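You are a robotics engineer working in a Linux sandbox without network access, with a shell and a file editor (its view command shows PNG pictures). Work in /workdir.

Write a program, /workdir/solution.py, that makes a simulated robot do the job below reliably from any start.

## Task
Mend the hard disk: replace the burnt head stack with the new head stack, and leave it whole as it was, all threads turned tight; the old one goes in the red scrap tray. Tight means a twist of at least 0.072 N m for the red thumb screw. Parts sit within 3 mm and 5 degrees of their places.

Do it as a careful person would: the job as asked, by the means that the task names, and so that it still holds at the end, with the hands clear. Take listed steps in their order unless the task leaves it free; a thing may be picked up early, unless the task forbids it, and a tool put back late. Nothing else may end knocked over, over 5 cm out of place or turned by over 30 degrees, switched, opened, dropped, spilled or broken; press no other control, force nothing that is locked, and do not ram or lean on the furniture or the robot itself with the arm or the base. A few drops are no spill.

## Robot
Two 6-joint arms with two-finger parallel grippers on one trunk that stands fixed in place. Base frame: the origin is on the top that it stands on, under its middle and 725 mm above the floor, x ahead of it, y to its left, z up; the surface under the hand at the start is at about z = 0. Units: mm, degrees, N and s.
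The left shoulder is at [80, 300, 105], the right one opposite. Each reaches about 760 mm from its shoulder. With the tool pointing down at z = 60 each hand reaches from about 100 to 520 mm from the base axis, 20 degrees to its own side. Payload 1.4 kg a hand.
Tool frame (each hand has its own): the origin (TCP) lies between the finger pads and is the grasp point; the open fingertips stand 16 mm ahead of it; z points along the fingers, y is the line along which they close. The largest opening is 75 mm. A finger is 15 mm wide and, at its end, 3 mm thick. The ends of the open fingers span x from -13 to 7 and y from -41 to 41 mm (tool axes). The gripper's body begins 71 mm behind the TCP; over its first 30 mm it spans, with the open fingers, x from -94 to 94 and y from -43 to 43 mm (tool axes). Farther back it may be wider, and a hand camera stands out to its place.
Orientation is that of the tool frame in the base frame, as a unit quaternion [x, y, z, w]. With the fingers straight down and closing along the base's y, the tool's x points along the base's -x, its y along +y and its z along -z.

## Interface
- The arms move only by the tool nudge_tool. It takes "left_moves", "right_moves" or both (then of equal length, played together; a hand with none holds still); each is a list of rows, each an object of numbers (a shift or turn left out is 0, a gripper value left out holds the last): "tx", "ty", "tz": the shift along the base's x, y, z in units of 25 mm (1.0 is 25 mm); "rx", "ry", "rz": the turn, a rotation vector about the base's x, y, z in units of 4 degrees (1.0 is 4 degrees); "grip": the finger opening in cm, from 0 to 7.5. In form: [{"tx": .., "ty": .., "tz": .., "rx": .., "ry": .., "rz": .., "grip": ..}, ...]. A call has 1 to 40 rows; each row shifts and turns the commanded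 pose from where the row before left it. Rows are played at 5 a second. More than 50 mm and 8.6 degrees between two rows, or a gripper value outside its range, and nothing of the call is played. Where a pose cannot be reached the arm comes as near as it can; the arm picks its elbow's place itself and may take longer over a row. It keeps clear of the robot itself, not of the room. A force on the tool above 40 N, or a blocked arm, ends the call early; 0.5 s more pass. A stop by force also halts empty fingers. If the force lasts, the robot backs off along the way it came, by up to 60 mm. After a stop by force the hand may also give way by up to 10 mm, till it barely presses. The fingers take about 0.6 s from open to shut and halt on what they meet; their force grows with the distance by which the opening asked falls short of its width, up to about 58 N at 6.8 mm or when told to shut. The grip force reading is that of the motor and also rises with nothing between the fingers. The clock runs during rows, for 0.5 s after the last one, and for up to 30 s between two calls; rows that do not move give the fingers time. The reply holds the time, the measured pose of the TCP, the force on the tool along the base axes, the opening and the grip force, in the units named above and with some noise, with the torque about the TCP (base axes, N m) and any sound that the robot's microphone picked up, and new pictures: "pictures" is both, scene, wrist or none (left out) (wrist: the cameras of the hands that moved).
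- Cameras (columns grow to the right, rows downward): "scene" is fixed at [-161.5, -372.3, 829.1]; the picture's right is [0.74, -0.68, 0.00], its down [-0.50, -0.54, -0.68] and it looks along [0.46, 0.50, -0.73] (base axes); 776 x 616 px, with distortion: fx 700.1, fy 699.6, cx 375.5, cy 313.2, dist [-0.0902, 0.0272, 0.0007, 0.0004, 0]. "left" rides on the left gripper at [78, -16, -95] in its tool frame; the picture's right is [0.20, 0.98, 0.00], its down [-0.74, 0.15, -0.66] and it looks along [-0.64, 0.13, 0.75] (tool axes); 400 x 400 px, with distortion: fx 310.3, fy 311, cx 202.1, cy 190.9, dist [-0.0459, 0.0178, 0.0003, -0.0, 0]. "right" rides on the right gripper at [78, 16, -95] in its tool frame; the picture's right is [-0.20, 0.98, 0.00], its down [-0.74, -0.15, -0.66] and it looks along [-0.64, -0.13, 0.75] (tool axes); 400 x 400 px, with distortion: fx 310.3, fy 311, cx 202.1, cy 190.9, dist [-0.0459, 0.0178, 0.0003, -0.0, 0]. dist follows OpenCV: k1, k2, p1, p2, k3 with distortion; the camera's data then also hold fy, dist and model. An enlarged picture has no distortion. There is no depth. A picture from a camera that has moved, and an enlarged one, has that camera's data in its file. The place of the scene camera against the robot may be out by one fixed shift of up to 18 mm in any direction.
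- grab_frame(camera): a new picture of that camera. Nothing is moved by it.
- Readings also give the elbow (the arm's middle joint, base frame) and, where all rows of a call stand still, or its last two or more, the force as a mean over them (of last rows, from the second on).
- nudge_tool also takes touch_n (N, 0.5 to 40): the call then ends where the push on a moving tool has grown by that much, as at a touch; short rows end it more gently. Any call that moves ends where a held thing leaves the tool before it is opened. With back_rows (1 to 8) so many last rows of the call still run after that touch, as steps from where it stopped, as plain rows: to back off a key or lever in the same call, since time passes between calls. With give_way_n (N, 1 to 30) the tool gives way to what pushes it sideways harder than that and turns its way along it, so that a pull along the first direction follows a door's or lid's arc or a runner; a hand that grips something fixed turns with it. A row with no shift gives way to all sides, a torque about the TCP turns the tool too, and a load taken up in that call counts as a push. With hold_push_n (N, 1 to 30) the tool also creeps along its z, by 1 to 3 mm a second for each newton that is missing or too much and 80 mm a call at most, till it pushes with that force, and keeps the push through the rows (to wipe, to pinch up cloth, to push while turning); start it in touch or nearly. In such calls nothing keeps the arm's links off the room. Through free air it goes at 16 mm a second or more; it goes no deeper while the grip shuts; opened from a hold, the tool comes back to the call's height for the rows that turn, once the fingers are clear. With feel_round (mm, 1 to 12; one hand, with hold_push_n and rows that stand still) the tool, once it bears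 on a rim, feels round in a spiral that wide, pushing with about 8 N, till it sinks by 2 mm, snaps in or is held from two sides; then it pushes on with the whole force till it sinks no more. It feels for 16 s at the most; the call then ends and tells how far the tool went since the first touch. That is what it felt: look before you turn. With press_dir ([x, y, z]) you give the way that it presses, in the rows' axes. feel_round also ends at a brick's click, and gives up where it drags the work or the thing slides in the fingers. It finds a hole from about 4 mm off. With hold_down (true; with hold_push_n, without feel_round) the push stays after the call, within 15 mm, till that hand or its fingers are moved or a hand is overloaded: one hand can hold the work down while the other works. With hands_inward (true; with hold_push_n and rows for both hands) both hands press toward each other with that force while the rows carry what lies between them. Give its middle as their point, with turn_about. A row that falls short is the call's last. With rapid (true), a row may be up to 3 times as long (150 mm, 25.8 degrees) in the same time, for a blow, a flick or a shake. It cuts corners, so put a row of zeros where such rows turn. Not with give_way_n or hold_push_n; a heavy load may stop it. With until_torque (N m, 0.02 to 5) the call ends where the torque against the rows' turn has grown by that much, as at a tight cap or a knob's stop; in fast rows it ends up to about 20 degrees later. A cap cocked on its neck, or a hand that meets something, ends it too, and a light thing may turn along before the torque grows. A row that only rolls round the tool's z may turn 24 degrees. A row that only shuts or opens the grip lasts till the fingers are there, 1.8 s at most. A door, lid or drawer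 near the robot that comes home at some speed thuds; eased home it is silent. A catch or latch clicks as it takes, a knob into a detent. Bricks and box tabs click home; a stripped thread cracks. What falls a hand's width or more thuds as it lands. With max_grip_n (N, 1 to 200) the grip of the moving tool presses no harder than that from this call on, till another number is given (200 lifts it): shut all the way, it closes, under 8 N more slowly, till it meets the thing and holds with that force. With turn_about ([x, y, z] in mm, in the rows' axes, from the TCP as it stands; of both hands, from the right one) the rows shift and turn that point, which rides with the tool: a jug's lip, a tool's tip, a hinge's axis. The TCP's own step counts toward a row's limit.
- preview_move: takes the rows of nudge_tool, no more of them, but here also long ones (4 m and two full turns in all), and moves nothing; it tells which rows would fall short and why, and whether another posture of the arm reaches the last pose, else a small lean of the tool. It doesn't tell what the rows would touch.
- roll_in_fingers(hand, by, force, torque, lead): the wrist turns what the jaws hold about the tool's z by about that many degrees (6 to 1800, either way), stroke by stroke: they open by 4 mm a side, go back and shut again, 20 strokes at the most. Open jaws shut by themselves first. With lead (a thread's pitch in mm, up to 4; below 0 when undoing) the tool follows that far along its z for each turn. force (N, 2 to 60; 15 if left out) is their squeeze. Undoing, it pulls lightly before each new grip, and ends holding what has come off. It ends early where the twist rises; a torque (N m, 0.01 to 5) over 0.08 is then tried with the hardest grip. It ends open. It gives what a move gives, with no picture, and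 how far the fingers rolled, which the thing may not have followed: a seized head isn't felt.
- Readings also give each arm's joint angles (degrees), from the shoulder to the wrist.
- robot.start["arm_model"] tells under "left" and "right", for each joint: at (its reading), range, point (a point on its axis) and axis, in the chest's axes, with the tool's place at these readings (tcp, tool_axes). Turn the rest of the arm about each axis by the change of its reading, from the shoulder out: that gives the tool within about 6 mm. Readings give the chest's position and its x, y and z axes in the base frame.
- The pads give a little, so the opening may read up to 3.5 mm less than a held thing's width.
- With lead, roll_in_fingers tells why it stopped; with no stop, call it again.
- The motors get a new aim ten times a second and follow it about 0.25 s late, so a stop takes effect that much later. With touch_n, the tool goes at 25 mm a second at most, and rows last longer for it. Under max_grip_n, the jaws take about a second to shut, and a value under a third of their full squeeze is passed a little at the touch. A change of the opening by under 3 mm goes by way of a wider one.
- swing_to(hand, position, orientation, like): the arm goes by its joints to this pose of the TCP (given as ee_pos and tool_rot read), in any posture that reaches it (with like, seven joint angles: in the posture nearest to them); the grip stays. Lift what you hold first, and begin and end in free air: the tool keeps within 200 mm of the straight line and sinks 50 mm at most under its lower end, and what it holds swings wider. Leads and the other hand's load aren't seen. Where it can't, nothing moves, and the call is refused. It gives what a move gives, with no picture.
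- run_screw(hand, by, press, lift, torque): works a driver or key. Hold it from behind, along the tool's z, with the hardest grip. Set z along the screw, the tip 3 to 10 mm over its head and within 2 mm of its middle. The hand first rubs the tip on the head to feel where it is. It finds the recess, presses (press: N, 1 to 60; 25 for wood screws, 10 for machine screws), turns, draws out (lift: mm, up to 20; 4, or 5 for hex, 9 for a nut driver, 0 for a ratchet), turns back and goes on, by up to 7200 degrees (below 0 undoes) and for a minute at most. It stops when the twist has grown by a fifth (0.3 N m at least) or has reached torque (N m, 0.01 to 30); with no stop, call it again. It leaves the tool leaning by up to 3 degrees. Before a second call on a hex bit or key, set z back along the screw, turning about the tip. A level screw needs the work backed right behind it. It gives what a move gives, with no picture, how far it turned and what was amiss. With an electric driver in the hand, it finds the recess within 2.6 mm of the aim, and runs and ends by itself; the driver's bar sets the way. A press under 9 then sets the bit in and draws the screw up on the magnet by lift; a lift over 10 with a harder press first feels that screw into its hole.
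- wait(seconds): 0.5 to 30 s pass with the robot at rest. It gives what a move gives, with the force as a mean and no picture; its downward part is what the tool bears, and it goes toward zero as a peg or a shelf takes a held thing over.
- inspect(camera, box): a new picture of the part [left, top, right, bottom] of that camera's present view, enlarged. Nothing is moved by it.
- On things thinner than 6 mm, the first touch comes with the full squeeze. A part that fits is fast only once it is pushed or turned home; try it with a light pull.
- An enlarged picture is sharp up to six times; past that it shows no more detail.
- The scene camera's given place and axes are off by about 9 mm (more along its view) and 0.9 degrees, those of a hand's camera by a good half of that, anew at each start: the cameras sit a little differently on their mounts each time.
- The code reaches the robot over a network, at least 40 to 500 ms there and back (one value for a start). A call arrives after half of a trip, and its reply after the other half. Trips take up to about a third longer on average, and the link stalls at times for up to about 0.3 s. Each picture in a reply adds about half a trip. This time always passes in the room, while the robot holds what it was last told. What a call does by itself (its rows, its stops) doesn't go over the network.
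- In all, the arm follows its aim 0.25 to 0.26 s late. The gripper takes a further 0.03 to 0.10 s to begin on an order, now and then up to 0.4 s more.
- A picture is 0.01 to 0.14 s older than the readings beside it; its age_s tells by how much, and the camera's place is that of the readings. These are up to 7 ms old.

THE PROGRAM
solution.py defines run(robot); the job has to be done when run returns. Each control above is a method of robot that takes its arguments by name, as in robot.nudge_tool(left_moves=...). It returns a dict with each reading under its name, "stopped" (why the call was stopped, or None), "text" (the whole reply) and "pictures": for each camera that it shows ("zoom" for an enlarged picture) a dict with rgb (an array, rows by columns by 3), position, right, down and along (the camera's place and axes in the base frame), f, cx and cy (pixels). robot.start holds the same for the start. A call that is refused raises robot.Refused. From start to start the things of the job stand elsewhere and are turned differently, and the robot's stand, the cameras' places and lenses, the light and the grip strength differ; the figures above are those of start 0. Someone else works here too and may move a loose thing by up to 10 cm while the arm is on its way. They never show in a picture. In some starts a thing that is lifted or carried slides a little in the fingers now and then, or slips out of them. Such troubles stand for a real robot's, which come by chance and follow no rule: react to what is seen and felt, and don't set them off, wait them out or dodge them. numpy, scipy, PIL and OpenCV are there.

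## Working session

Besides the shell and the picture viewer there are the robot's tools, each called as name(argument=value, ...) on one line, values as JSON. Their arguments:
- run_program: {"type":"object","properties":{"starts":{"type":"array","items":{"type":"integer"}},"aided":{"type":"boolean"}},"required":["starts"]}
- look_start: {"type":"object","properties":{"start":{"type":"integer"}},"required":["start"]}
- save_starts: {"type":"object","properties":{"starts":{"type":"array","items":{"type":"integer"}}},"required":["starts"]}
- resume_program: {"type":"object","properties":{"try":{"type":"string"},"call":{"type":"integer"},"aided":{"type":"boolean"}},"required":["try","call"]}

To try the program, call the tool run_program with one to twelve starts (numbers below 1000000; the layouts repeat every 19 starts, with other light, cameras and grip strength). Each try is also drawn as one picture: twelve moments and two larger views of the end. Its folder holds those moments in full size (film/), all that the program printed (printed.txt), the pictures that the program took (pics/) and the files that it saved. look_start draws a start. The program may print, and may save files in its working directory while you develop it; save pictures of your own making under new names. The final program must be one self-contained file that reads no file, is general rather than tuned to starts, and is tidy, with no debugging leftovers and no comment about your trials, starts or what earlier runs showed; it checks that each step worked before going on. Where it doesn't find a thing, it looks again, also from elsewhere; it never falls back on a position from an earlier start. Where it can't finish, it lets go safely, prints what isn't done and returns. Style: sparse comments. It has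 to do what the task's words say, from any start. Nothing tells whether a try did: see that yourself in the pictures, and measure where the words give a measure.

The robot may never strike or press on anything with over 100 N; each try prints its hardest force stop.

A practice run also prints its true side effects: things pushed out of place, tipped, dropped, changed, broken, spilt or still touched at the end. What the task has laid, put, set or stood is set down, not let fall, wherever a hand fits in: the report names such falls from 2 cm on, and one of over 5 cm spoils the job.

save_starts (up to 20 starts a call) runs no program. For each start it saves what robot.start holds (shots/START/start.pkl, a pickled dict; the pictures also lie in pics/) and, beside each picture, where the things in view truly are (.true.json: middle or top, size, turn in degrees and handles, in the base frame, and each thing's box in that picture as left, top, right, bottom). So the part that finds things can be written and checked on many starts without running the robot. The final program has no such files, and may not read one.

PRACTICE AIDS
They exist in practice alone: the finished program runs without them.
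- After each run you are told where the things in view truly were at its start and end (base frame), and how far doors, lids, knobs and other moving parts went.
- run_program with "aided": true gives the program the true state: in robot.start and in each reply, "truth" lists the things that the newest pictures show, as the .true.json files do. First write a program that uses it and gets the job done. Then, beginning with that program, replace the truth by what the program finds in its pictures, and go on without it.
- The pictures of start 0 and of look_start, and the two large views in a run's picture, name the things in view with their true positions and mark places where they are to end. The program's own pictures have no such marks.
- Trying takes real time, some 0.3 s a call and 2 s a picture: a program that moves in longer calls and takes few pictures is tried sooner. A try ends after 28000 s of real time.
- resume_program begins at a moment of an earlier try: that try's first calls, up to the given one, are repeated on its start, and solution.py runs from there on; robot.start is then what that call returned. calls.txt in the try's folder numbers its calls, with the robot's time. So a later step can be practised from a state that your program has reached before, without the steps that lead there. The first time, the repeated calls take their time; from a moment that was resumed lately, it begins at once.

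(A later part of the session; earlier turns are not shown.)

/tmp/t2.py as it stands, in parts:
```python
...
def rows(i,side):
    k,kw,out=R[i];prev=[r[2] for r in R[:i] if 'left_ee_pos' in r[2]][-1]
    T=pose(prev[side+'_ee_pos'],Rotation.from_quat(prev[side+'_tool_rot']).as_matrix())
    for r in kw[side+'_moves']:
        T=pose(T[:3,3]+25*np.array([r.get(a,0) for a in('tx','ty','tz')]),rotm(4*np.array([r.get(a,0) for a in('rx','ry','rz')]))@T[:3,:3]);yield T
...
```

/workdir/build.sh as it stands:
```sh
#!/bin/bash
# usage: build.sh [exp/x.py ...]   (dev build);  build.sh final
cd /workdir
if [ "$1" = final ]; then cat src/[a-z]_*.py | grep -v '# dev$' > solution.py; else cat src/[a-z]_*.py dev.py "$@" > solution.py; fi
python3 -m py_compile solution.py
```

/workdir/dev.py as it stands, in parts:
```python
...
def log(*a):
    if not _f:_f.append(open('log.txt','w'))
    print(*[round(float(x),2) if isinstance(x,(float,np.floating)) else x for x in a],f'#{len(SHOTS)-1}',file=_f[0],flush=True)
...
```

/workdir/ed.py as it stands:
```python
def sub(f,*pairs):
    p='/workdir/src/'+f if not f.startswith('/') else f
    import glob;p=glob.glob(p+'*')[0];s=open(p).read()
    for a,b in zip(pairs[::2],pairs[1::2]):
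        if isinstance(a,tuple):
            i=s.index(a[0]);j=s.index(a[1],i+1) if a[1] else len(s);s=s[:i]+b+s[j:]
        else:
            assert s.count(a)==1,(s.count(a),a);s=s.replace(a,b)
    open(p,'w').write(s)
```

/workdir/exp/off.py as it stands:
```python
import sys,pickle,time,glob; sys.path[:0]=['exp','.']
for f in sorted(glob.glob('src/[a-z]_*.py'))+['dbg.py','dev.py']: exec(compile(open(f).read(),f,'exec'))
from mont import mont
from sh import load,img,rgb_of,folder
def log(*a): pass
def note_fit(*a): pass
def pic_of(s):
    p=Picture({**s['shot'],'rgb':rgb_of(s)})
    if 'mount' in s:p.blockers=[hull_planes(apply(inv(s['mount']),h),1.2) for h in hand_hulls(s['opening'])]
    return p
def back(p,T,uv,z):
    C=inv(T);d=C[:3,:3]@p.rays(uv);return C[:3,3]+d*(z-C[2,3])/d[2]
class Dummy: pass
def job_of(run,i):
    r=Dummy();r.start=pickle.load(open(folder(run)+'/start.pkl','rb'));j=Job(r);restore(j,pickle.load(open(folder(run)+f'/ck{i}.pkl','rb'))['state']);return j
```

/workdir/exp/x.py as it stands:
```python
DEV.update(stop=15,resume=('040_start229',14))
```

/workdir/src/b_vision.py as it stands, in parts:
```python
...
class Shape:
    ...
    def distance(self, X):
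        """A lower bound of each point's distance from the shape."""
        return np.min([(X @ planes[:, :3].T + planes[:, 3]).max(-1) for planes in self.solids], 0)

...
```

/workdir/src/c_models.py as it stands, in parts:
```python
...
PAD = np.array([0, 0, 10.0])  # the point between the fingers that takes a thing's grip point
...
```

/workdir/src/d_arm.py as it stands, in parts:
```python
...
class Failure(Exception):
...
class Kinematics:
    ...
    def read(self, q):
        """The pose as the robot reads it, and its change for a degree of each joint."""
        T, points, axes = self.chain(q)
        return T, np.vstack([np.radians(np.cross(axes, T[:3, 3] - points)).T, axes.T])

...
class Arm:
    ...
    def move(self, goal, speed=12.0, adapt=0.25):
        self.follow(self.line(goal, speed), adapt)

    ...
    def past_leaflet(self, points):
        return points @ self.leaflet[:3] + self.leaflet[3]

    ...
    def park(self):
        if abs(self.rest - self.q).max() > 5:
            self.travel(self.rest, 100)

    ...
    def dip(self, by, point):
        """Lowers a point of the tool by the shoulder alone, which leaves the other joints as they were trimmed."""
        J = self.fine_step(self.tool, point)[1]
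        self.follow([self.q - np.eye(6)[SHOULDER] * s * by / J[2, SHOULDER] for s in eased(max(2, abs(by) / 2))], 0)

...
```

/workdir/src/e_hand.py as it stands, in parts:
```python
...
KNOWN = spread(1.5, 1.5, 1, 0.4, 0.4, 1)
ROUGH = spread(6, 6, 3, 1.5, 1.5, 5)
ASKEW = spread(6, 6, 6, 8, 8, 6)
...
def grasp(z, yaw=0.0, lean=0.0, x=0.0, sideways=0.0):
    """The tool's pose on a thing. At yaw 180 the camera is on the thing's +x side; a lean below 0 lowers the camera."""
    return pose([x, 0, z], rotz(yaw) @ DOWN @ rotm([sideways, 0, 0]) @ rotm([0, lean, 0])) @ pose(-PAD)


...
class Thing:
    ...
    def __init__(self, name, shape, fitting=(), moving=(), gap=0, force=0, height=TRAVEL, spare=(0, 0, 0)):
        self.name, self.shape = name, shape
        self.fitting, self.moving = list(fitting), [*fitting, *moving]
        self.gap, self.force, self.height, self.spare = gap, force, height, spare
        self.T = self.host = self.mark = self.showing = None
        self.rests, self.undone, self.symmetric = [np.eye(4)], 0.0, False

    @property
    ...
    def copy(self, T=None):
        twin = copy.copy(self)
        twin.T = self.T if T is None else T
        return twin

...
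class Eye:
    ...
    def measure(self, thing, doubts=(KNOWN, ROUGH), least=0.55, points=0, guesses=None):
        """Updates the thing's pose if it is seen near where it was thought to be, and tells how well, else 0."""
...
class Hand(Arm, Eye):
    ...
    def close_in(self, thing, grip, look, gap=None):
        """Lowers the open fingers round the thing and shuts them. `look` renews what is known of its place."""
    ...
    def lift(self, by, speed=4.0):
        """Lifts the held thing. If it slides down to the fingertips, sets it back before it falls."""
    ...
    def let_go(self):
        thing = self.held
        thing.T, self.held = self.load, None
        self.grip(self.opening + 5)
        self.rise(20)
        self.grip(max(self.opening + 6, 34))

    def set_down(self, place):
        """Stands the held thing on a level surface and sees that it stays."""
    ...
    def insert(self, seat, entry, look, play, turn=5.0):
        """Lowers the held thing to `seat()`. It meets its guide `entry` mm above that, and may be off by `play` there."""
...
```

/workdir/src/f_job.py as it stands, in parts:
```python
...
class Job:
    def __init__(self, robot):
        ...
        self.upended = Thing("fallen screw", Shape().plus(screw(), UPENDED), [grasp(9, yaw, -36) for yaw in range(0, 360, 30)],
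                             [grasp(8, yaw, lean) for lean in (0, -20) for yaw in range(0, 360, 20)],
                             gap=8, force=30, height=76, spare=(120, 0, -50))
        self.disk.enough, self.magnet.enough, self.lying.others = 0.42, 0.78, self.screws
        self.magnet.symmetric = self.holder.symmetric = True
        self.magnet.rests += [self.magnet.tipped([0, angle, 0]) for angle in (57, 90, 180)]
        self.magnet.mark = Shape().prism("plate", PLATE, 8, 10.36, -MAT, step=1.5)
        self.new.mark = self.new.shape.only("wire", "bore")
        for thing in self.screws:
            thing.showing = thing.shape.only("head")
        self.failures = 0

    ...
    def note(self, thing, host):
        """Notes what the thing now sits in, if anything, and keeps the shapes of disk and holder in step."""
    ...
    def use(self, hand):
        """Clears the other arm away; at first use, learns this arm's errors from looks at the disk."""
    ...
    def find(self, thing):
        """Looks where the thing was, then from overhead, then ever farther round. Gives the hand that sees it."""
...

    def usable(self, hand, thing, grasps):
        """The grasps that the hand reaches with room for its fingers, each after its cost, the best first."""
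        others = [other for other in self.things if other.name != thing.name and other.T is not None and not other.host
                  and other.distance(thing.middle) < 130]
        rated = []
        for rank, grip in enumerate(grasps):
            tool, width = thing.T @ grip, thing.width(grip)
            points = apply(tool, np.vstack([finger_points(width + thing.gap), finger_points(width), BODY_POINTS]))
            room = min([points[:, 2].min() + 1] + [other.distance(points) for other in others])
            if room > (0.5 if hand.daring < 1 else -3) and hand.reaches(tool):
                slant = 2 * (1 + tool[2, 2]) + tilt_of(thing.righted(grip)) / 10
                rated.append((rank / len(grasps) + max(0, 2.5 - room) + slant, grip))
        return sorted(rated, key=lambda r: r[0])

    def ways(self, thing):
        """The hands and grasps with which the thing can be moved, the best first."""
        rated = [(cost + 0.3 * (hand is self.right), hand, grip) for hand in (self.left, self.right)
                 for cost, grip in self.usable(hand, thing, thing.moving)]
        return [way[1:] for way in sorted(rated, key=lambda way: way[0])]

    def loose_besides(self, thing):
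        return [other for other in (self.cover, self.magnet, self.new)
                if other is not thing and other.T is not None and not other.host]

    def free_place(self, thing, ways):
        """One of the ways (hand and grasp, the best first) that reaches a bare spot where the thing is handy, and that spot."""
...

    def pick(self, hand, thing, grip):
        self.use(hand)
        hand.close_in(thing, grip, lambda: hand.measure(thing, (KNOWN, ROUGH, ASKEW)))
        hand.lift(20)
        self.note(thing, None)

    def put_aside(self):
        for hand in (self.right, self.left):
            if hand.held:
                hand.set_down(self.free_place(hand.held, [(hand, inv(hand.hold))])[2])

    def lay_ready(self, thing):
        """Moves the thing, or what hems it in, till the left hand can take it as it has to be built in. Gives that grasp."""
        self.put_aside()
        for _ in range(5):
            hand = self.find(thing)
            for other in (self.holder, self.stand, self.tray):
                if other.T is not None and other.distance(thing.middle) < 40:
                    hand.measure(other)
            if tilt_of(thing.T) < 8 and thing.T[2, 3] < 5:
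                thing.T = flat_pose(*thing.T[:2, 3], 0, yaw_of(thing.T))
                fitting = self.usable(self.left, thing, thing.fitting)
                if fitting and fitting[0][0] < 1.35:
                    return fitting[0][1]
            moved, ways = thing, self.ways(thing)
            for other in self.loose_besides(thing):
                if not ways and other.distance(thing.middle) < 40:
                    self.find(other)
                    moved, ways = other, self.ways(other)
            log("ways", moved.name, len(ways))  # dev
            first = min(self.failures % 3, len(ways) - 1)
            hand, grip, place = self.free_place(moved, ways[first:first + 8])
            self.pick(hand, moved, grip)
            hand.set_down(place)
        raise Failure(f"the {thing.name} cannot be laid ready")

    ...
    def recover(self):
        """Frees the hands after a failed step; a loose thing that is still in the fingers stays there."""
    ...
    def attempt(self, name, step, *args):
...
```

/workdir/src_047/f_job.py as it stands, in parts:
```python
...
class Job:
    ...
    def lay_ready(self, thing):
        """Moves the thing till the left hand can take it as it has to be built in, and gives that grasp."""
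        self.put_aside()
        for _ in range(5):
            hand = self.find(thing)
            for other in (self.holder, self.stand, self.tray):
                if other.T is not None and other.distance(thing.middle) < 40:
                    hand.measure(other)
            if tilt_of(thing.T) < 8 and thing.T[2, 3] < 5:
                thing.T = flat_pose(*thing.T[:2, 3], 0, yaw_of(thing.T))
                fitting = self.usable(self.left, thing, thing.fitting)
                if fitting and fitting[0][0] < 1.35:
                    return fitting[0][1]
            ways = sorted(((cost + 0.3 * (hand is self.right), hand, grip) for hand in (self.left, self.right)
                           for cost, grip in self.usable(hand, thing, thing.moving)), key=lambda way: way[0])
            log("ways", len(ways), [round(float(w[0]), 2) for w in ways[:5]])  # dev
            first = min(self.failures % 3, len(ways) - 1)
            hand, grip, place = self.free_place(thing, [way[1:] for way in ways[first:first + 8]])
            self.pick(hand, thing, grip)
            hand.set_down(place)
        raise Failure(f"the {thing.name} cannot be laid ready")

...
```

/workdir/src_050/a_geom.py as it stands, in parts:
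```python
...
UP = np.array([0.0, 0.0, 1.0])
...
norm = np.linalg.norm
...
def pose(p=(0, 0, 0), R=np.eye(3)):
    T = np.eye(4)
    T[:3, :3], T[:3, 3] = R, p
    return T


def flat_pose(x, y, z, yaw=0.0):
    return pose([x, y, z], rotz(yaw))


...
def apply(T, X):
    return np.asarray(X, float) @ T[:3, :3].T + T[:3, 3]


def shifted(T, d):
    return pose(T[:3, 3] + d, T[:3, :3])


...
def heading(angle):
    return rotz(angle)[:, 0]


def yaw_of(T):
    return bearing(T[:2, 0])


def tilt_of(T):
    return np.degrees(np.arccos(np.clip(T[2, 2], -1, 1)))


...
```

```bash
cd /workdir; for s in 330 368; do grep -A32 "^STEP 1 " runs/051_start$s/log.txt | cut -c1-130; done; python3 - <<'E'
import glob,collections
# how often does settle run out of rounds, and with what rest
c=collections.Counter();bad=[]
for f in sorted(glob.glob('runs/04[078]_*/log.txt')):
    L=open(f).read().split('\n');n=0
    for i,l in enumerate(L):
        if l.startswith('   settle'): n+=1
        else:
            if n: c[n]+=1
            if n==7:
                v=[float(x) for x in L[i-1].split('[')[1].split(']')[0].split()];bad.append(round(max(abs(v[3]),abs(v[4])),1))
            n=0
print(sorted(c.items()),sorted(bad))
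E
```

```text
STEP 1 lay the new head stack ready calls 27 clock None #20
  measure left new head stack 0.91 191 [-2.33  0.52  2.1  -2.83 -2.12 -2.28] #21
  measure left screw holder 0.97 171 [-2.28  2.72  0.79 -0.12  0.15 -0.14] #22
ways new head stack 66 #22
place left [  0.     0.    14.    18.82  -0.   179.01] to [165. 120.] 94.31 0.0 #23
  measure left new head stack 0.97 166 [ 0.57 -1.2  -0.57  0.06 -0.57  0.52] #24
  measure left new head stack 0.94 163 [-0.25  0.31  0.05 -0.1  -0.32 -0.18] #25
   settle [ 0.    5.71  0.   -1.14 -0.42  0.13] 0.17 #25
   settle [ 0.    5.95  0.   -0.67  0.06  0.18] 0.23 #25
   settle [ 0.    5.99  0.   -0.67  0.18  0.18] 0.24 #25
   settle [ 0.    6.26  0.   -0.58  0.65  0.23] 0.3 #25
   settle [ 0.    6.23  0.   -0.54  0.38  0.23] 0.3 #25
   settle [0.   6.12 0.   1.14 0.02 0.21] 0.27 #25
   settle [0.   6.25 0.   1.06 0.23 0.22] 0.29 #25
  measure left new head stack 0.9 180 [-0.64 -0.28  0.24 -0.13 -0.02 -0.01] #26
   settle [ 0.    0.98  0.   -2.88  1.48  0.09] 0.12 #26
   settle [ 0.   -1.97  0.    0.16  0.77  0.09] 0.12 #26
   settle [ 0.   -1.57  0.    0.14  0.6   0.07] 0.09 #26
   settle [ 0.   -0.79  0.    0.16  0.62  0.08] 0.11 #26
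 close new head stack 15.0 13.9 34.9 [-0.77  0.55 13.35] #26
  hold new head stack 0.91 111 [ 0.29  0.63 -0.3   0.21  0.32  0.02] 13.9 #27
  hold new head stack 0.96 116 [ 0.17  0.05  0.13  0.27  0.24 -0.06] 13.9 #28
  down [ 0.45  1.16 -1.36] #28
  measure left new head stack 0.96 195 [ 0.56  0.41  0.98 -0.16  0.44 -0.02] #29
  measure left new head stack 0.93 194 [ 0.17 -0.09 -0.58  0.29  0.41 -0.01] #30
  measure left stand 1.0 90 [-5.76  1.32  1.81 -0.27  0.24 -0.06] #31
STEP 2 find the screw holder calls 67 clock None #31
END clock None cpu 12.98 #31
STEP 1 lay the new head stack ready calls 30 clock None #23
  measure left new head stack 0.94 199 [-3.78  1.57  5.17 -0.21 -2.21 -0.74] #24
  measure left screw holder 0.97 170 [-1.2   2.82 -0.57  0.12  0.13 -0.03] #25
ways new head stack 65 #25
place left [  0.     0.    14.    18.82  -0.   179.01] to [165. 120.] 94.13 0.0 #26
  measure left new head stack 0.98 191 [ 0.76 -1.31 -0.71  0.15 -0.53  0.37] #27
  measure left new head stack 0.95 183 [-0.55 -0.17  0.17 -0.02 -0.25  0.03] #28
   settle [ 0.    3.81  0.   -0.77  0.07  0.28] 0.37 #28
   settle [ 0.    3.99  0.   -0.66  0.29  0.3 ] 0.39 #28
   settle [ 0.    4.05  0.   -0.58  0.4   0.32] 0.42 #28
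   settle [0.   3.87 0.   1.21 0.25 0.3 ] 0.39 #28
   settle [0.   4.02 0.   1.12 0.27 0.3 ] 0.39 #28
   settle [0.   3.91 0.   0.65 0.02 0.29] 0.38 #28
   settle [0.   4.01 0.   0.52 0.1  0.35] 0.46 #28
  measure left new head stack 0.91 164 [-0.48 -0.38  0.23 -0.08  0.02  0.03] #29
   settle [ 0.    0.22  0.   -3.28  1.9   0.22] 0.28 #29
   settle [ 0.    0.21  0.   -0.3   0.28  0.21] 0.28 #29
 close new head stack 15.0 13.9 34.8 [-0.11  0.34 14.18] #29
  hold new head stack 0.91 118 [ 0.18  0.26 -0.07  0.16  0.32  1.02] 13.9 #30
  hold new head stack 0.91 116 [ 0.05 -0.02  0.1   0.03 -0.03  0.03] 13.9 #31
  down [-1.27  1.06 -1.55] #31
  measure left new head stack 0.99 201 [ 0.36  0.15  0.5  -0.03  0.6  -0.03] #32
  measure left new head stack 0.93 196 [ 0.05  0.43 -0.08 -0.08  0.71 -0.27] #33
  measure left stand 1.0 82 [-4.62  1.18  1.25 -0.14  0.23 -0.05] #34
STEP 2 find the screw holder calls 68 clock None #34
END clock None cpu 12.98 #34
[(1, 386), (2, 481), (3, 300), (4, 185), (5, 95), (6, 65), (7, 214), (8, 3), (9, 1), (14, 1)] [0.1, 0.1, 0.1, 0.1, 0.1, 0.1, 0.1, 0.1, 0.1, 0.1, 0.1, 0.1, 0.1, 0.2, 0.2, 0.2, 0.2, 0.2, 0.2, 0.2, 0.2, 0.2, 0.2, 0.2, 0.2, 0.2, 0.2, 0.2, 0.2, 0.2, 0.2, 0.2, 0.2, 0.2, 0.2, 0.2, 0.2, 0.2, 0.2, 0.2, 0.2, 0.2, 0.2, 0.2, 0.2, 0.2, 0.2, 0.2, 0.2, 0.3, 0.3, 0.3, 0.3, 0.3, 0.3, 0.3, 0.3, 0.3, 0.3, 0.3, 0.3, 0.3, 0.3, 0.3, 0.3, 0.3, 0.3, 0.3, 0.3, 0.3, 0.3, 0.3, 0.3, 0.3, 0.3, 0.3, 0.3, 0.3, 0.3, 0.3, 0.3, 0.3, 0.3, 0.3, 0.3, 0.3, 0.3, 0.3, 0.3, 0.3, 0.3, 0.3, 0.3, 0.4, 0.4, 0.4, 0.4, 0.4, 0.4, 0.4, 0.4, 0.4, 0.4, 0.4, 0.4, 0.4, 0.4, 0.4, 0.4, 0.4, 0.4, 0.4, 0.4, 0.4, 0.4, 0.4, 0.5, 0.5, 0.5, 0.5, 0.5, 0.5, 0.5, 0.5, 0.5, 0.5, 0.5, 0.5, 0.5, 0.5, 0.5, 0.5, 0.5, 0.5, 0.5, 0.5, 0.6, 0.6, 0.6, 0.6, 0.6, 0.6, 0.6, 0.6, 0.6, 0.6, 0.6, 0.6, 0.6,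 0.6, 0.6, 0.6, 0.6, 0.6, 0.6, 0.6, 0.6, 0.6, 0.6, 0.7, 0.7, 0.7, 0.7, 0.7, 0.7, 0.7, 0.7, 0.7, 0.7, 0.7, 0.7, 0.7, 0.7, 0.7, 0.7, 0.7, 0.7, 0.8, 0.8, 0.8, 0.8, 0.8, 0.8, 0.8, 0.8, 0.8, 0.8, 0.8, 0.8, 0.9, 0.9, 0.9, 0.9, 0.9, 0.9, 0.9, 0.9, 1.0, 1.0, 1.1, 1.1, 1.1, 1.1, 1.1, 1.1, 1.2, 1.3, 1.3, 1.4, 1.6, 1.7, 1.8, 2.7, 4.0]
```

```bash
cd /workdir && cat > /tmp/e.py <<'E'
import sys; sys.path.insert(0,'/workdir')
from ed import sub
sub('e_','''        self.rests, self.undone, self.symmetric = [np.eye(4)], 0.0, False
''','''        self.rests, self.pinches, self.undone, self.symmetric = [np.eye(4)], [], 0.0, False
''')
sub('f_','''        for thing in self.screws:
            thing.showing''','''        self.new.pinches = self.burnt.pinches = [grasp(15.8, yaw) @ pose([x, 0, 0]) for x in (0, -2, 3.5) for yaw in (90, 270)]
        for thing in self.screws:
            thing.showing''',
'''    def usable(self, hand, thing, grasps):
        """The grasps that the hand reaches with room for its fingers, each after its cost, the best first."""
        others = [other for other in self.things if other.name != thing.name and other.T is not None and not other.host
                  and other.distance(thing.middle) < 130]
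        rated = []
''','''    def neighbours(self, thing):
        return [other for other in self.things if other.name != thing.name and other.T is not None and not other.host
                and other.distance(thing.middle) < 130]

    def usable(self, hand, thing, grasps):
        """The grasps that the hand reaches with room for its fingers, each after its cost, the best first."""
        rated, others = [], self.neighbours(thing)
''',
('''    def ways(self, thing):''','''    def loose_besides'''),
'''    def ways(self, thing, grasps, limit=np.inf):
        """The hands and grasps that can take the thing at a cost under the limit, the best first."""
        rated = [(cost + 0.3 * (hand is self.right), hand, grip) for hand in (self.left, self.right)
                 for cost, grip in self.usable(hand, thing, grasps) if cost < limit]
        return [way[1:] for way in sorted(rated, key=lambda way: way[0])]

''',
('''    def pick(self, hand, thing, grip):''','''    def put_aside'''),
'''    def seize(self, hand, thing, grip):
        self.use(hand)
        hand.close_in(thing, grip, lambda: hand.measure(thing, (KNOWN, ROUGH, ASKEW)))

    def pick(self, hand, thing, grip):
        self.seize(hand, thing, grip)
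        hand.lift(20)
        self.note(thing, None)

    def draw_aside(self, thing, hand, pinch):
        """Pinches the top of a thing that lies close along another, and draws it to where the fingers fit round it."""
        points, others = apply(thing.T, thing.shape.rows[:, :3]), self.neighbours(thing)
        shift = max((15 * heading(a) for a in range(0, 360, 20)),
                    key=lambda shift: min((other.distance(points + shift) for other in others), default=0))
        self.seize(hand, thing, pinch)
        log(" draw", shift)  # dev
        hand.move(shifted(hand.tool, shift + 2 * UP), 3, 0)
        hand.dip(3, PAD)
        hand.let_go()

    def rearrange(self, thing):
        """Moves the thing to a handy spot or, if it is hemmed in, makes room round it."""
        pinches = self.ways(thing, thing.pinches)
        if pinches and self.failures % 4 < 3 and not self.ways(thing, thing.moving, 2):
            return self.draw_aside(thing, *pinches[self.failures % len(pinches)])
        moved, ways = thing, self.ways(thing, thing.moving)
        for other in self.loose_besides(thing):
            if not ways and other.distance(thing.middle) < 40:
                self.find(other)
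                moved, ways = other, self.ways(other, other.moving)
        log("ways", moved.name, len(ways))  # dev
        first = min(self.failures % 3, len(ways) - 1)
        hand, grip, place = self.free_place(moved, ways[first:first + 8])
        self.pick(hand, moved, grip)
        hand.set_down(place)

''',
('''            moved, ways = thing, self.ways(thing)\n''','''        raise Failure(f"the {thing.name} cannot be laid ready")'''),
'''            self.rearrange(thing)
''','''"""Moves the thing, or what hems it in, till the left hand can take it as it has to be built in. Gives that grasp."""''',
'''"""Moves the thing till the left hand can take it as it has to be built in, and gives that grasp."""''')
E
python3 /tmp/e.py; cat exp/t_moved.py
```

```text
exec(open('exp/off.py').read())
for d in (sorted(glob.glob('runs/040_*'))+sorted(glob.glob('runs/036_*'))[5:])[int(sys.argv[1])::2]:
  r=d[5:];n=int(r.split('start')[1]);S=load(r)['shots'];w=[s for s in S if s['side']=='scene' and s['shot']['f']<780]
  for ck,name in ((1,'new'),(10,'new'),(11,'magnet'),(12,'cover')):
    if not os.path.exists(f'{d}/ck{ck}.pkl'):continue
    job=job_of(r,ck);job.park=lambda:None;pic=pic_of(w[0]);job.scene.picture=lambda:pic
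    pl=job.left.leaflet=job.right.leaflet=job.scene.leaflet(job.disk.middle[0]+120);job.left.daring=job.right.daring=1
    th=getattr(job,name);T0=th.T.copy();T0=flat_pose(*T0[:2,3],0,yaw_of(T0));row='';bad=[]
    for rr in (60,100):
      row+=' | '
      for a in range(0,360,30):
        th.T=shifted(T0,rr*heading(a));P=apply(th.T,th.shape.rows[:,:3])*[1,1,0]+UP*3
        if (P@pl[:3]+pl[3]).max()>-8 or norm(P[:,:2],axis=1).min()<55 or norm(abs(P[:,:2])-[60,300],axis=1).min()<60 or any(o.distance(P)<8 for o in job.things if o is not th and o.T is not None and not o.host): row+='_';continue
        f=job.usable(job.left,th,th.fitting)
        if f and f[0][0]<1.35: row+='f';continue
        ways=sorted(((c+.3*(h is job.right),h,g) for h in(job.left,job.right) for c,g in job.usable(h,th,th.moving)),key=lambda w:w[0])
        if not ways: row+='X';bad.append(th.middle[:2].round().tolist());continue
        try: row+=job.free_place(th,[w[1:] for w in ways[:8]])[0].side[0]
        except Failure: row+='P';bad.append(th.middle[:2].round().tolist())
    print(n,n%19,ck,name,T0[:2,3].round(),row,bad,flush=True)
```

```bash
cd /workdir && cat > /tmp/e.py <<'E'
import sys; sys.path.insert(0,'/workdir')
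from ed import sub
sub('f_',('''        points, others = apply(thing.T, thing.shape.rows[:, :3]), self.neighbours''','''        self.seize(hand, thing, pinch)'''),
'''        def merit(shift):
            room = min([15] + [other.distance(points + shift) for other in self.neighbours(thing)])
            return room - norm(thing.middle + shift - self.disk.middle) / 100

        points = apply(thing.T, thing.shape.rows[:, :3])
        shift = max((15 * heading(a) for a in range(0, 360, 20)), key=merit)
''')
E
python3 /tmp/e.py; cat > exp/x_tight.py <<'E'

def main(job):
    job.attempt('survey',job.survey);job.attempt('lay',job.lay_ready,job.new);job.attempt('h',job.find,job.holder);job.attempt('t',job.find,job.tray)
    h,th=job.left,job.new;rng=np.random.default_rng(int(abs(h.robot.start['left_ee_pos'][0])*10))
    for ob,hx,hy in ((job.holder,64,13),(job.disk,78.9,56.15),(job.tray,65,50)):
        cands=[]
        for a,d,L in ((0,hy,hx),(180,hy,hx),(90,hx,hy),(270,hx,hy)):
            if L<40 or (ob is job.disk and a in(0,180)):continue
            for end in (0,180):
                F=ob.T@flat_pose(0,0,0,a);T=F@flat_pose(0,d+7.5+11,0,end)@pose([-12,0,0]);cands.append((flat_pose(*T[:2,3],0,yaw_of(T)),-F[:3,1]*[1,1,0]))
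        job.attempt('lay',job.lay_ready,job.new);job.failures=0;h.daring=0
        now=[g for c,g in job.usable(h,th,th.moving[:29]) if c<1]
        for k in rng.permutation(len(cands)):
            T,inward=cands[k]
            if h.past_leaflet(T[:3,3])>-50:continue
            gs=job.usable(h,th.copy(T),now);ps=job.usable(h,th.copy(shifted(T,10*inward)),th.pinches)
            log('CAND',ob.name,T[:2,3],len(gs),len(ps),len(job.usable(job.right,th.copy(shifted(T,10*inward)),th.pinches)))
            if gs and ps and gs[0][0]<1.3:break
        else: continue
        try:
            job.pick(h,th,gs[0][1]);h.set_down(T);job.seize(h,th,ps[0][1])
            h.move(shifted(h.tool,inward*(10.8+inward@(T-th.T)[:3,3])+UP),3,0);h.dip(2,PAD);h.let_go()
        except Failure as e: log('SETUP FAIL',e);job.recover()
        job.find(th);log('GAP',ob.name,ob.distance(apply(th.T,[[0,0,6]]))-7.5,tilt_of(th.T))
        ok=job.attempt('lay',job.lay_ready,job.new);log('RESULT',ob.name,ok,job.failures)
    job.park()
E
./build.sh exp/x_tight.py
```

```text
(no output)
```

run_program(starts=[330,316,323,318])

```text
start 330: the program ran to its end; ended at 551 s after 365 calls; force stops 0; side effects: none; picture: runs/052_start330/film.png
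truly, at the start (base frame, mm): new head stack middle [278.0, 132.0, 13.0], turned -90.0 degrees; hard disk cover middle [260.0, 0.0, 32.0], turned -90.0 degrees; red thumb screw middle [194.0, 44.0, 34.0], turned -90.0 degrees; red thumb screw middle [326.0, 43.0, 34.0], turned -90.0 degrees; red thumb screw middle [194.0, -43.0, 34.0], turned -90.0 degrees; red thumb screw middle [326.0, -44.0, 34.0], turned -90.0 degrees; red scrap tray top [395.0, 160.0, 4.0], turned -90.0 degrees; slim laptop drive middle [415.0, -350.0, 23.0], turned -90.0 degrees; red scrap tray middle [395.0, 160.0, 12.0], turned -90.0 degrees; yellow shock pad middle [410.0, -445.0, 3.0], turned -96.0 degrees; orange sealing frame middle [252.0, -355.0, 7.0], turned -88.0 degrees; screw holder middle [299.0, 156.0, 6.0], turned -87.0 degrees; head stack stand middle [208.0, 165.0, 12.0], turned -90.0 degrees; bridge board middle [390.0, -520.0, 8.0], turned -85.0 degrees; rugged case shell middle [260.0, -520.0, 23.0], turned -90.0 degrees; portable drive leaflet middle [584.0, -520.0, 133.0], turned -90.0 degrees
truly, at the end (base frame, mm): new head stack middle [263.0, 127.0, 7.0], turned -65.0 degrees; hard disk cover middle [260.0, 0.0, 32.0], turned -90.0 degrees; red thumb screw middle [194.0, 44.0, 34.0], turned -90.0 degrees; red thumb screw middle [326.0, 44.0, 34.0], turned -90.0 degrees; red thumb screw middle [194.0, -43.0, 34.0], turned -90.0 degrees; red thumb screw middle [326.0, -43.0, 34.0], turned -90.0 degrees; red scrap tray top [402.0, 158.0, 4.0], turned -92.0 degrees; rugged case shell middle [260.0, -520.0, 23.0], turned -90.0 degrees; folded teal t-shirt middle [224.0, 578.0, 29.0], turned -89.0 degrees; folded teal t-shirt middle [231.0, 581.0, 9.0], turned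 -91.0 degrees; bridge board middle [390.0, -520.0, 8.0], turned -85.0 degrees; yellow shock pad middle [410.0, -445.0, 3.0], turned -96.0 degrees; rugged case lid middle [252.0, -685.0, 6.0], turned -92.0 degrees; orange sealing frame middle [252.0, -355.0, 7.0], turned -88.0 degrees; slim laptop drive middle [415.0, -350.0, 23.0], turned -90.0 degrees; portable drive leaflet middle [584.0, -520.0, 133.0], turned -90.0 degrees
Trouble in the step 'lay': the fingers did not close on the new head stack.
Trouble in the step 'lay': the new head stack moved.

start 316: the program ran to its end; ended at 618 s after 348 calls; force stops 0; side effects: none; picture: runs/052_start316/film.png
truly, at the start (base frame, mm): new head stack middle [345.0, -75.0, 7.0], turned 109.0 degrees; hard disk cover middle [260.0, 50.0, 32.0], turned -90.0 degrees; red thumb screw middle [194.0, 94.0, 34.0], turned -90.0 degrees; red thumb screw middle [326.0, 93.0, 34.0], turned -90.0 degrees; red thumb screw middle [194.0, 7.0, 34.0], turned -90.0 degrees; red thumb screw middle [326.0, 6.0, 34.0], turned -90.0 degrees; red scrap tray top [395.0, 210.0, 4.0], turned -90.0 degrees; slim laptop drive middle [415.0, -300.0, 23.0], turned -90.0 degrees; red scrap tray middle [395.0, 210.0, 12.0], turned -90.0 degrees; yellow shock pad middle [410.0, -395.0, 3.0], turned -96.0 degrees; screw holder middle [290.0, 215.0, 6.0], turned -90.0 degrees; orange sealing frame middle [252.0, -305.0, 7.0], turned -88.0 degrees; bridge board middle [390.0, -470.0, 8.0], turned -85.0 degrees; head stack stand middle [208.0, 215.0, 12.0], turned -90.0 degrees; portable drive leaflet middle [584.0, -470.0, 133.0], turned -90.0 degrees; hard disk body middle [260.0, 50.0, 17.0], turned -90.0 degrees
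truly, at the end (base frame, mm): new head stack middle [398.0, 120.0, 7.0], turned 21.0 degrees; hard disk cover middle [260.0, 50.0, 32.0], turned -90.0 degrees; red thumb screw middle [194.0, 94.0, 34.0], turned -90.0 degrees; red thumb screw middle [326.0, 93.0, 34.0], turned -90.0 degrees; red thumb screw middle [194.0, 7.0, 34.0], turned -90.0 degrees; red thumb screw middle [326.0, 6.0, 34.0], turned -90.0 degrees; red scrap tray top [395.0, 211.0, 4.0], turned -90.0 degrees; rugged case shell middle [260.0, -470.0, 23.0], turned -90.0 degrees; folded teal t-shirt middle [224.0, 628.0, 29.0], turned -89.0 degrees; bridge board middle [390.0, -470.0, 8.0], turned -85.0 degrees; rugged case lid middle [252.0, -635.0, 6.0], turned -92.0 degrees; folded teal t-shirt middle [231.0, 631.0, 9.0], turned -91.0 degrees; orange sealing frame middle [252.0, -305.0, 7.0], turned -88.0 degrees; slim laptop drive middle [415.0, -300.0, 23.0], turned -90.0 degrees; portable drive leaflet middle [584.0, -470.0, 133.0], turned -90.0 degrees; screw holder middle [290.0, 215.0, 6.0], turned -90.0 degrees
Trouble in the step 'lay': the new head stack is not seen where it was.
Trouble in the step 'lay': the new head stack moved.

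start 323: the program ran to its end; ended at 790 s after 487 calls; force stops 0; side effects: none; picture: runs/052_start323/film.png
truly, at the start (base frame, mm): new head stack middle [102.0, 44.0, 7.0], turned 82.0 degrees; hard disk cover middle [260.0, 0.0, 32.0], turned -90.0 degrees; red thumb screw middle [194.0, 44.0, 34.0], turned -90.0 degrees; red thumb screw middle [326.0, 43.0, 34.0], turned -90.0 degrees; red thumb screw middle [194.0, -43.0, 34.0], turned -90.0 degrees; red thumb screw middle [326.0, -44.0, 34.0], turned -90.0 degrees; red scrap tray top [395.0, 160.0, 4.0], turned -90.0 degrees; slim laptop drive middle [415.0, -350.0, 23.0], turned -90.0 degrees; drive rest middle [415.0, -350.0, 9.0], turned -90.0 degrees; red scrap tray middle [395.0, 160.0, 12.0], turned -90.0 degrees; yellow shock pad middle [410.0, -445.0, 3.0], turned -96.0 degrees; orange sealing frame middle [252.0, -355.0, 7.0], turned -88.0 degrees; screw holder middle [290.0, 165.0, 6.0], turned -90.0 degrees; head stack stand middle [208.0, 165.0, 12.0], turned -90.0 degrees; bridge board middle [390.0, -520.0, 8.0], turned -85.0 degrees; rugged case shell middle [260.0, -520.0, 23.0], turned -90.0 degrees
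truly, at the end (base frame, mm): new head stack middle [301.0, 279.0, 7.0], turned -90.0 degrees; hard disk cover middle [260.0, 0.0, 32.0], turned -90.0 degrees; red thumb screw middle [194.0, 44.0, 34.0], turned -90.0 degrees; red thumb screw middle [326.0, 44.0, 34.0], turned -90.0 degrees; red thumb screw middle [194.0, -43.0, 34.0], turned -89.0 degrees; red thumb screw middle [326.0, -43.0, 34.0], turned -90.0 degrees; red scrap tray top [395.0, 161.0, 4.0], turned -90.0 degrees; rugged case shell middle [260.0, -520.0, 23.0], turned -90.0 degrees; bridge board middle [390.0, -520.0, 8.0], turned -85.0 degrees; yellow shock pad middle [410.0, -445.0, 3.0], turned -96.0 degrees; rugged case lid middle [252.0, -685.0, 6.0], turned -92.0 degrees; orange sealing frame middle [252.0, -355.0, 7.0], turned -88.0 degrees; folded teal t-shirt middle [224.0, 578.0, 29.0], turned -89.0 degrees; slim laptop drive middle [415.0, -350.0, 23.0], turned -90.0 degrees; drive rest middle [415.0, -350.0, 9.0], turned -90.0 degrees; portable drive leaflet middle [584.0, -520.0, 133.0], turned -90.0 degrees
Trouble in the step 'lay': the new head stack is not seen where it was.
Trouble in the step 'lay': the new head stack cannot be laid ready.

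start 318: the program ran to its end; ended at 543 s after 326 calls; force stops 0; side effects: none; picture: runs/052_start318/film.png
truly, at the start (base frame, mm): new head stack middle [222.0, -78.0, 7.0], turned -90.0 degrees; hard disk cover middle [260.0, 100.0, 32.0], turned -90.0 degrees; red thumb screw middle [194.0, 144.0, 34.0], turned -90.0 degrees; red thumb screw middle [326.0, 143.0, 34.0], turned -90.0 degrees; red thumb screw middle [194.0, 57.0, 34.0], turned -90.0 degrees; red thumb screw middle [326.0, 56.0, 34.0], turned -90.0 degrees; red scrap tray top [395.0, 260.0, 4.0], turned -90.0 degrees; slim laptop drive middle [415.0, -250.0, 23.0], turned -90.0 degrees; red scrap tray middle [395.0, 260.0, 12.0], turned -90.0 degrees; drive rest middle [415.0, -250.0, 9.0], turned -90.0 degrees; yellow shock pad middle [410.0, -345.0, 3.0], turned -96.0 degrees; screw holder middle [290.0, 265.0, 6.0], turned -90.0 degrees; bridge board middle [390.0, -420.0, 8.0], turned -85.0 degrees; orange sealing frame middle [252.0, -255.0, 7.0], turned -88.0 degrees; hard disk leaflet middle [569.0, 165.0, 133.0], turned -89.0 degrees; rugged case shell middle [260.0, -420.0, 23.0], turned -90.0 degrees
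truly, at the end (base frame, mm): new head stack middle [275.0, 393.0, 7.0], turned -65.0 degrees; hard disk cover middle [260.0, 100.0, 32.0], turned -90.0 degrees; red thumb screw middle [194.0, 144.0, 34.0], turned -90.0 degrees; red thumb screw middle [326.0, 143.0, 34.0], turned -90.0 degrees; red thumb screw middle [194.0, 57.0, 34.0], turned -90.0 degrees; red thumb screw middle [326.0, 56.0, 34.0], turned -90.0 degrees; red scrap tray top [395.0, 264.0, 4.0], turned -90.0 degrees; rugged case lid middle [252.0, -585.0, 6.0], turned -92.0 degrees; rugged case shell middle [260.0, -420.0, 23.0], turned -90.0 degrees; bridge board middle [390.0, -420.0, 8.0], turned -85.0 degrees; folded teal t-shirt middle [224.0, 678.0, 29.0], turned -89.0 degrees; folded teal t-shirt middle [231.0, 681.0, 9.0], turned -91.0 degrees; yellow shock pad middle [410.0, -345.0, 3.0], turned -96.0 degrees; screw holder middle [291.0, 265.0, 6.0], turned -90.0 degrees; portable drive leaflet middle [584.0, -420.0, 133.0], turned -90.0 degrees; red scrap tray middle [395.0, 264.0, 12.0], turned -90.0 degrees
```

```bash
cd /workdir && ls runs | tail -8 && grep -E "CAND|GAP|RESULT|draw|close|FAIL|ways|place" runs/052_*/log.txt | cut -c1-220 | head -100
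```

```text
051_start330
051_start349
051_start368
051_start387
052_start316
052_start318
052_start323
052_start330
runs/052_start316/log.txt:ways new head stack 51 #21
runs/052_start316/log.txt:place left [  0.   0.  12.   0. -12.   0.] to [300. 345.] 93.71 0.0 #22
runs/052_start316/log.txt:FAIL lay the new head stack is not seen where it was #23
runs/052_start316/log.txt:ways new head stack 55 #36
runs/052_start316/log.txt:place left [  0.   0.  12.   0. -12.   0.] to [300. 345.] 93.71 0.0 #37
runs/052_start316/log.txt: close new head stack 15.0 13.8 41.2 [-0.42  0.3  12.81] #40
runs/052_start316/log.txt:CAND screw holder [262.07 232.33] 19 3 0 #47
runs/052_start316/log.txt: close new head stack 15.0 13.8 40.9 [-2.51  0.1  12.99] #50
runs/052_start316/log.txt: close new head stack 15.0 13.8 41.1 [ 0.57 -0.71 17.31] #56
runs/052_start316/log.txt:GAP screw holder 5.65 0.54 #57
runs/052_start316/log.txt:ways new head stack 28 #60
runs/052_start316/log.txt:place left [28.  0. 10.  0.  0.  0.] to [300. 345.] 93.71 0.0 #61
runs/052_start316/log.txt: close new head stack 7.0 5.5 52.5 [27.45 -0.08  9.93] #64
runs/052_start316/log.txt:RESULT screw holder True 0 #68
runs/052_start316/log.txt:CAND disk [165.4   66.58] 9 2 2 #69
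runs/052_start316/log.txt: close new head stack 15.0 13.8 40.3 [-0.94 -0.17 11.83] #72
runs/052_start316/log.txt: close new head stack 15.0 13.3 35.5 [ 1.5  -0.59 17.57] #78
runs/052_start316/log.txt:GAP disk 11.31 0.61 #79
runs/052_start316/log.txt:ways new head stack 58 #80
runs/052_start316/log.txt:place left [ 0.  0. 12.  0.  0.  0.] to [300. 345.] 93.71 0.0 #81
runs/052_start316/log.txt: close new head stack 15.0 13.8 41.7 [-0.49 -0.32 12.05] #84
runs/052_start316/log.txt:RESULT disk True 0 #88
runs/052_start316/log.txt:CAND tray [412.11 132.42] 6 2 0 #89
runs/052_start316/log.txt: close new head stack 15.0 13.8 41.4 [-0.6  -0.21 14.14] #92
runs/052_start316/log.txt: close new head stack 15.0 13.8 41.2 [ 1.12  0.5  16.99] #98
runs/052_start316/log.txt:GAP tray 4.88 0.31 #99
runs/052_start316/log.txt:FAIL lay the new head stack moved #104
runs/052_start316/log.txt: close new head stack 15.0 13.8 32.2 [ 1.15  2.58 16.19] #109
runs/052_start316/log.txt: draw [ -2.6  -14.77   0.  ] #109
runs/052_start316/log.txt:RESULT tray True 1 #111
runs/052_start318/log.txt:CAND screw holder [262.74 242.44] 8 3 0 #23
runs/052_start318/log.txt: close new head stack 15.0 13.8 40.7 [-2.43 -0.5  11.55] #26
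runs/052_start318/log.txt: close new head stack 15.0 13.8 40.6 [ 0.3   3.87 17.31] #32
runs/052_start318/log.txt:GAP screw holder 1.29 0.74 #33
runs/052_start318/log.txt: close new head stack 15.0 13.8 40.3 [ 0.9   4.14 16.83] #39
runs/052_start318/log.txt: draw [-11.49   9.64   0.  ] #39
runs/052_start318/log.txt:RESULT screw holder True 0 #42
runs/052_start318/log.txt:CAND disk [163.72  99.84] 9 2 2 #45
runs/052_start318/log.txt: close new head stack 15.0 13.8 39.6 [ 0.05 -0.83 12.7 ] #48
runs/052_start318/log.txt: close new head stack 15.0 12.8 34.4 [ 2.24 -0.48 17.02] #54
runs/052_start318/log.txt:GAP disk 13.48 1.05 #55
runs/052_start318/log.txt:ways new head stack 46 #56
runs/052_start318/log.txt:place left [ 0.  0. 12.  0.  0.  0.] to [285. 375.] 92.98 0.0 #57
runs/052_start318/log.txt: close new head stack 15.0 13.8 40.3 [-0.19  0.41 11.48] #60
runs/052_start318/log.txt:RESULT disk True 0 #64
runs/052_start318/log.txt:CAND tray [390.12 165.17] 7 2 0 #65
runs/052_start318/log.txt: close new head stack 15.0 13.8 41.0 [ 0.64  0.07 11.44] #68
runs/052_start318/log.txt: close new head stack 15.0 13.8 40.5 [ 1.02  0.6  17.15] #74
runs/052_start318/log.txt:GAP tray 4.0 0.7 #75
runs/052_start318/log.txt: close new head stack 15.0 13.8 41.1 [ 1.4  -0.5  17.08] #80
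runs/052_start318/log.txt: draw [ -7.5  -12.99   0.  ] #80
runs/052_start318/log.txt:ways new head stack 29 #82
runs/052_start318/log.txt:place left [ 0.  0. 12.  0.  0.  0.] to [285. 375.] 92.98 0.0 #83
runs/052_start318/log.txt: close new head stack 15.0 13.8 39.0 [-1.03 -0.42 12.15] #86
runs/052_start318/log.txt:RESULT tray True 0 #90
runs/052_start323/log.txt:ways new head stack 8 #20
runs/052_start323/log.txt:place right [  0.     0.    12.   -18.82   0.   179.01] to [ 195. -105.] 158.83 0.0 #21
runs/052_start323/log.txt: close new head stack 15.0 14.0 33.5 [-0.32 -0.05 11.38] #27
runs/052_start323/log.txt:CAND screw holder [321.04 150.91] 8 2 0 #34
runs/052_start323/log.txt: close new head stack 15.0 14.0 35.2 [-2.28 -0.73 12.02] #37
runs/052_start323/log.txt: close new head stack 15.0 13.7 35.4 [ 0.69  0.22 17.14] #43
runs/052_start323/log.txt:GAP screw holder 3.05 0.25 #44
runs/052_start323/log.txt: close new head stack 15.0 13.7 35.3 [ 0.85  0.8  16.94] #50
runs/052_start323/log.txt: draw [11.49 -9.64  0.  ] #50
runs/052_start323/log.txt:RESULT screw holder True 0 #53
runs/052_start323/log.txt:CAND disk [159.5    9.52] 2 2 2 #56
runs/052_start323/log.txt: close new head stack 15.0 14.0 34.5 [ 0.24  0.25 11.39] #59
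runs/052_start323/log.txt:SETUP FAIL a pose is out of reach #62
runs/052_start323/log.txt:GAP disk 16.84 0.55 #63
runs/052_start323/log.txt:ways new head stack 67 #64
runs/052_start323/log.txt:place left [ 0.  0. 12.  0.  0.  0.] to [300. 270.] 68.83 0.0 #65
runs/052_start323/log.txt: close new head stack 15.0 14.0 34.8 [ 0.51 -0.14 12.65] #68
runs/052_start323/log.txt:RESULT disk True 0 #72
runs/052_start323/log.txt:CAND tray [327.23 169.78] 9 0 0 #73
runs/052_start323/log.txt:CAND tray [383.99  74.45] 6 2 0 #73
runs/052_start323/log.txt: close new head stack 15.0 14.0 34.7 [-0.4   0.38 13.95] #76
runs/052_start323/log.txt: close new head stack 15.0 13.7 36.2 [ 0.94  0.15 17.39] #82
runs/052_start323/log.txt:GAP tray 3.77 0.19 #83
runs/052_start323/log.txt:FAIL lay the new head stack is not seen where it was #87
runs/052_start323/log.txt: close new head stack 15.0 13.7 35.9 [ 1.38 -2.08 17.62] #92
runs/052_start323/log.txt: draw [ -2.6  -14.77   0.  ] #92
runs/052_start323/log.txt: close new head stack 15.0 13.7 35.8 [ 1.07 -1.62 18.48] #97
runs/052_start323/log.txt: draw [ -7.5  -12.99   0.  ] #97
runs/052_start323/log.txt: close new head stack 15.0 13.7 35.2 [ 0.6  -2.33 16.75] #102
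runs/052_start323/log.txt: draw [ -7.5  -12.99   0.  ] #102
runs/052_start323/log.txt: close new head stack 15.0 13.7 35.1 [ 0.78 -2.43 16.83] #107
runs/052_start323/log.txt: draw [ -7.5  -12.99   0.  ] #107
runs/052_start323/log.txt: close new head stack 15.0 13.7 35.7 [ 2.34 -2.51 17.1 ] #112
runs/052_start323/log.txt: draw [ -7.5  -12.99   0.  ] #112
runs/052_start323/log.txt:FAIL lay the new head stack cannot be laid ready #112
runs/052_start323/log.txt: close new head stack 15.0 13.7 35.4 [ 1.32  4.71 17.47] #117
runs/052_start323/log.txt: draw [ -7.5  -12.99   0.  ] #117
runs/052_start323/log.txt:ways new head stack 13 #119
runs/052_start323/log.txt:place left [ 20.     0.    12.    13.79 -23.88  -2.93] to [300. 270.] 68.83 0.0 #120
runs/052_start323/log.txt: close new head stack 11.0 6.7 51.5 [19.26 -0.65 11.19] #123
runs/052_start323/log.txt:RESULT tray True 2 #127
runs/052_start330/log.txt:ways new head stack 65 #21
runs/052_start330/log.txt:place left [  0.     0.    14.    18.82  -0.   179.01] to [150.  90.] 69.31 0.0 #22
runs/052_start330/log.txt: close new head stack 15.0 13.9 34.9 [-0.29  0.04 14.67] #25
runs/052_start330/log.txt:CAND screw holder [333.06 187.59] 7 2 0 #34
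```

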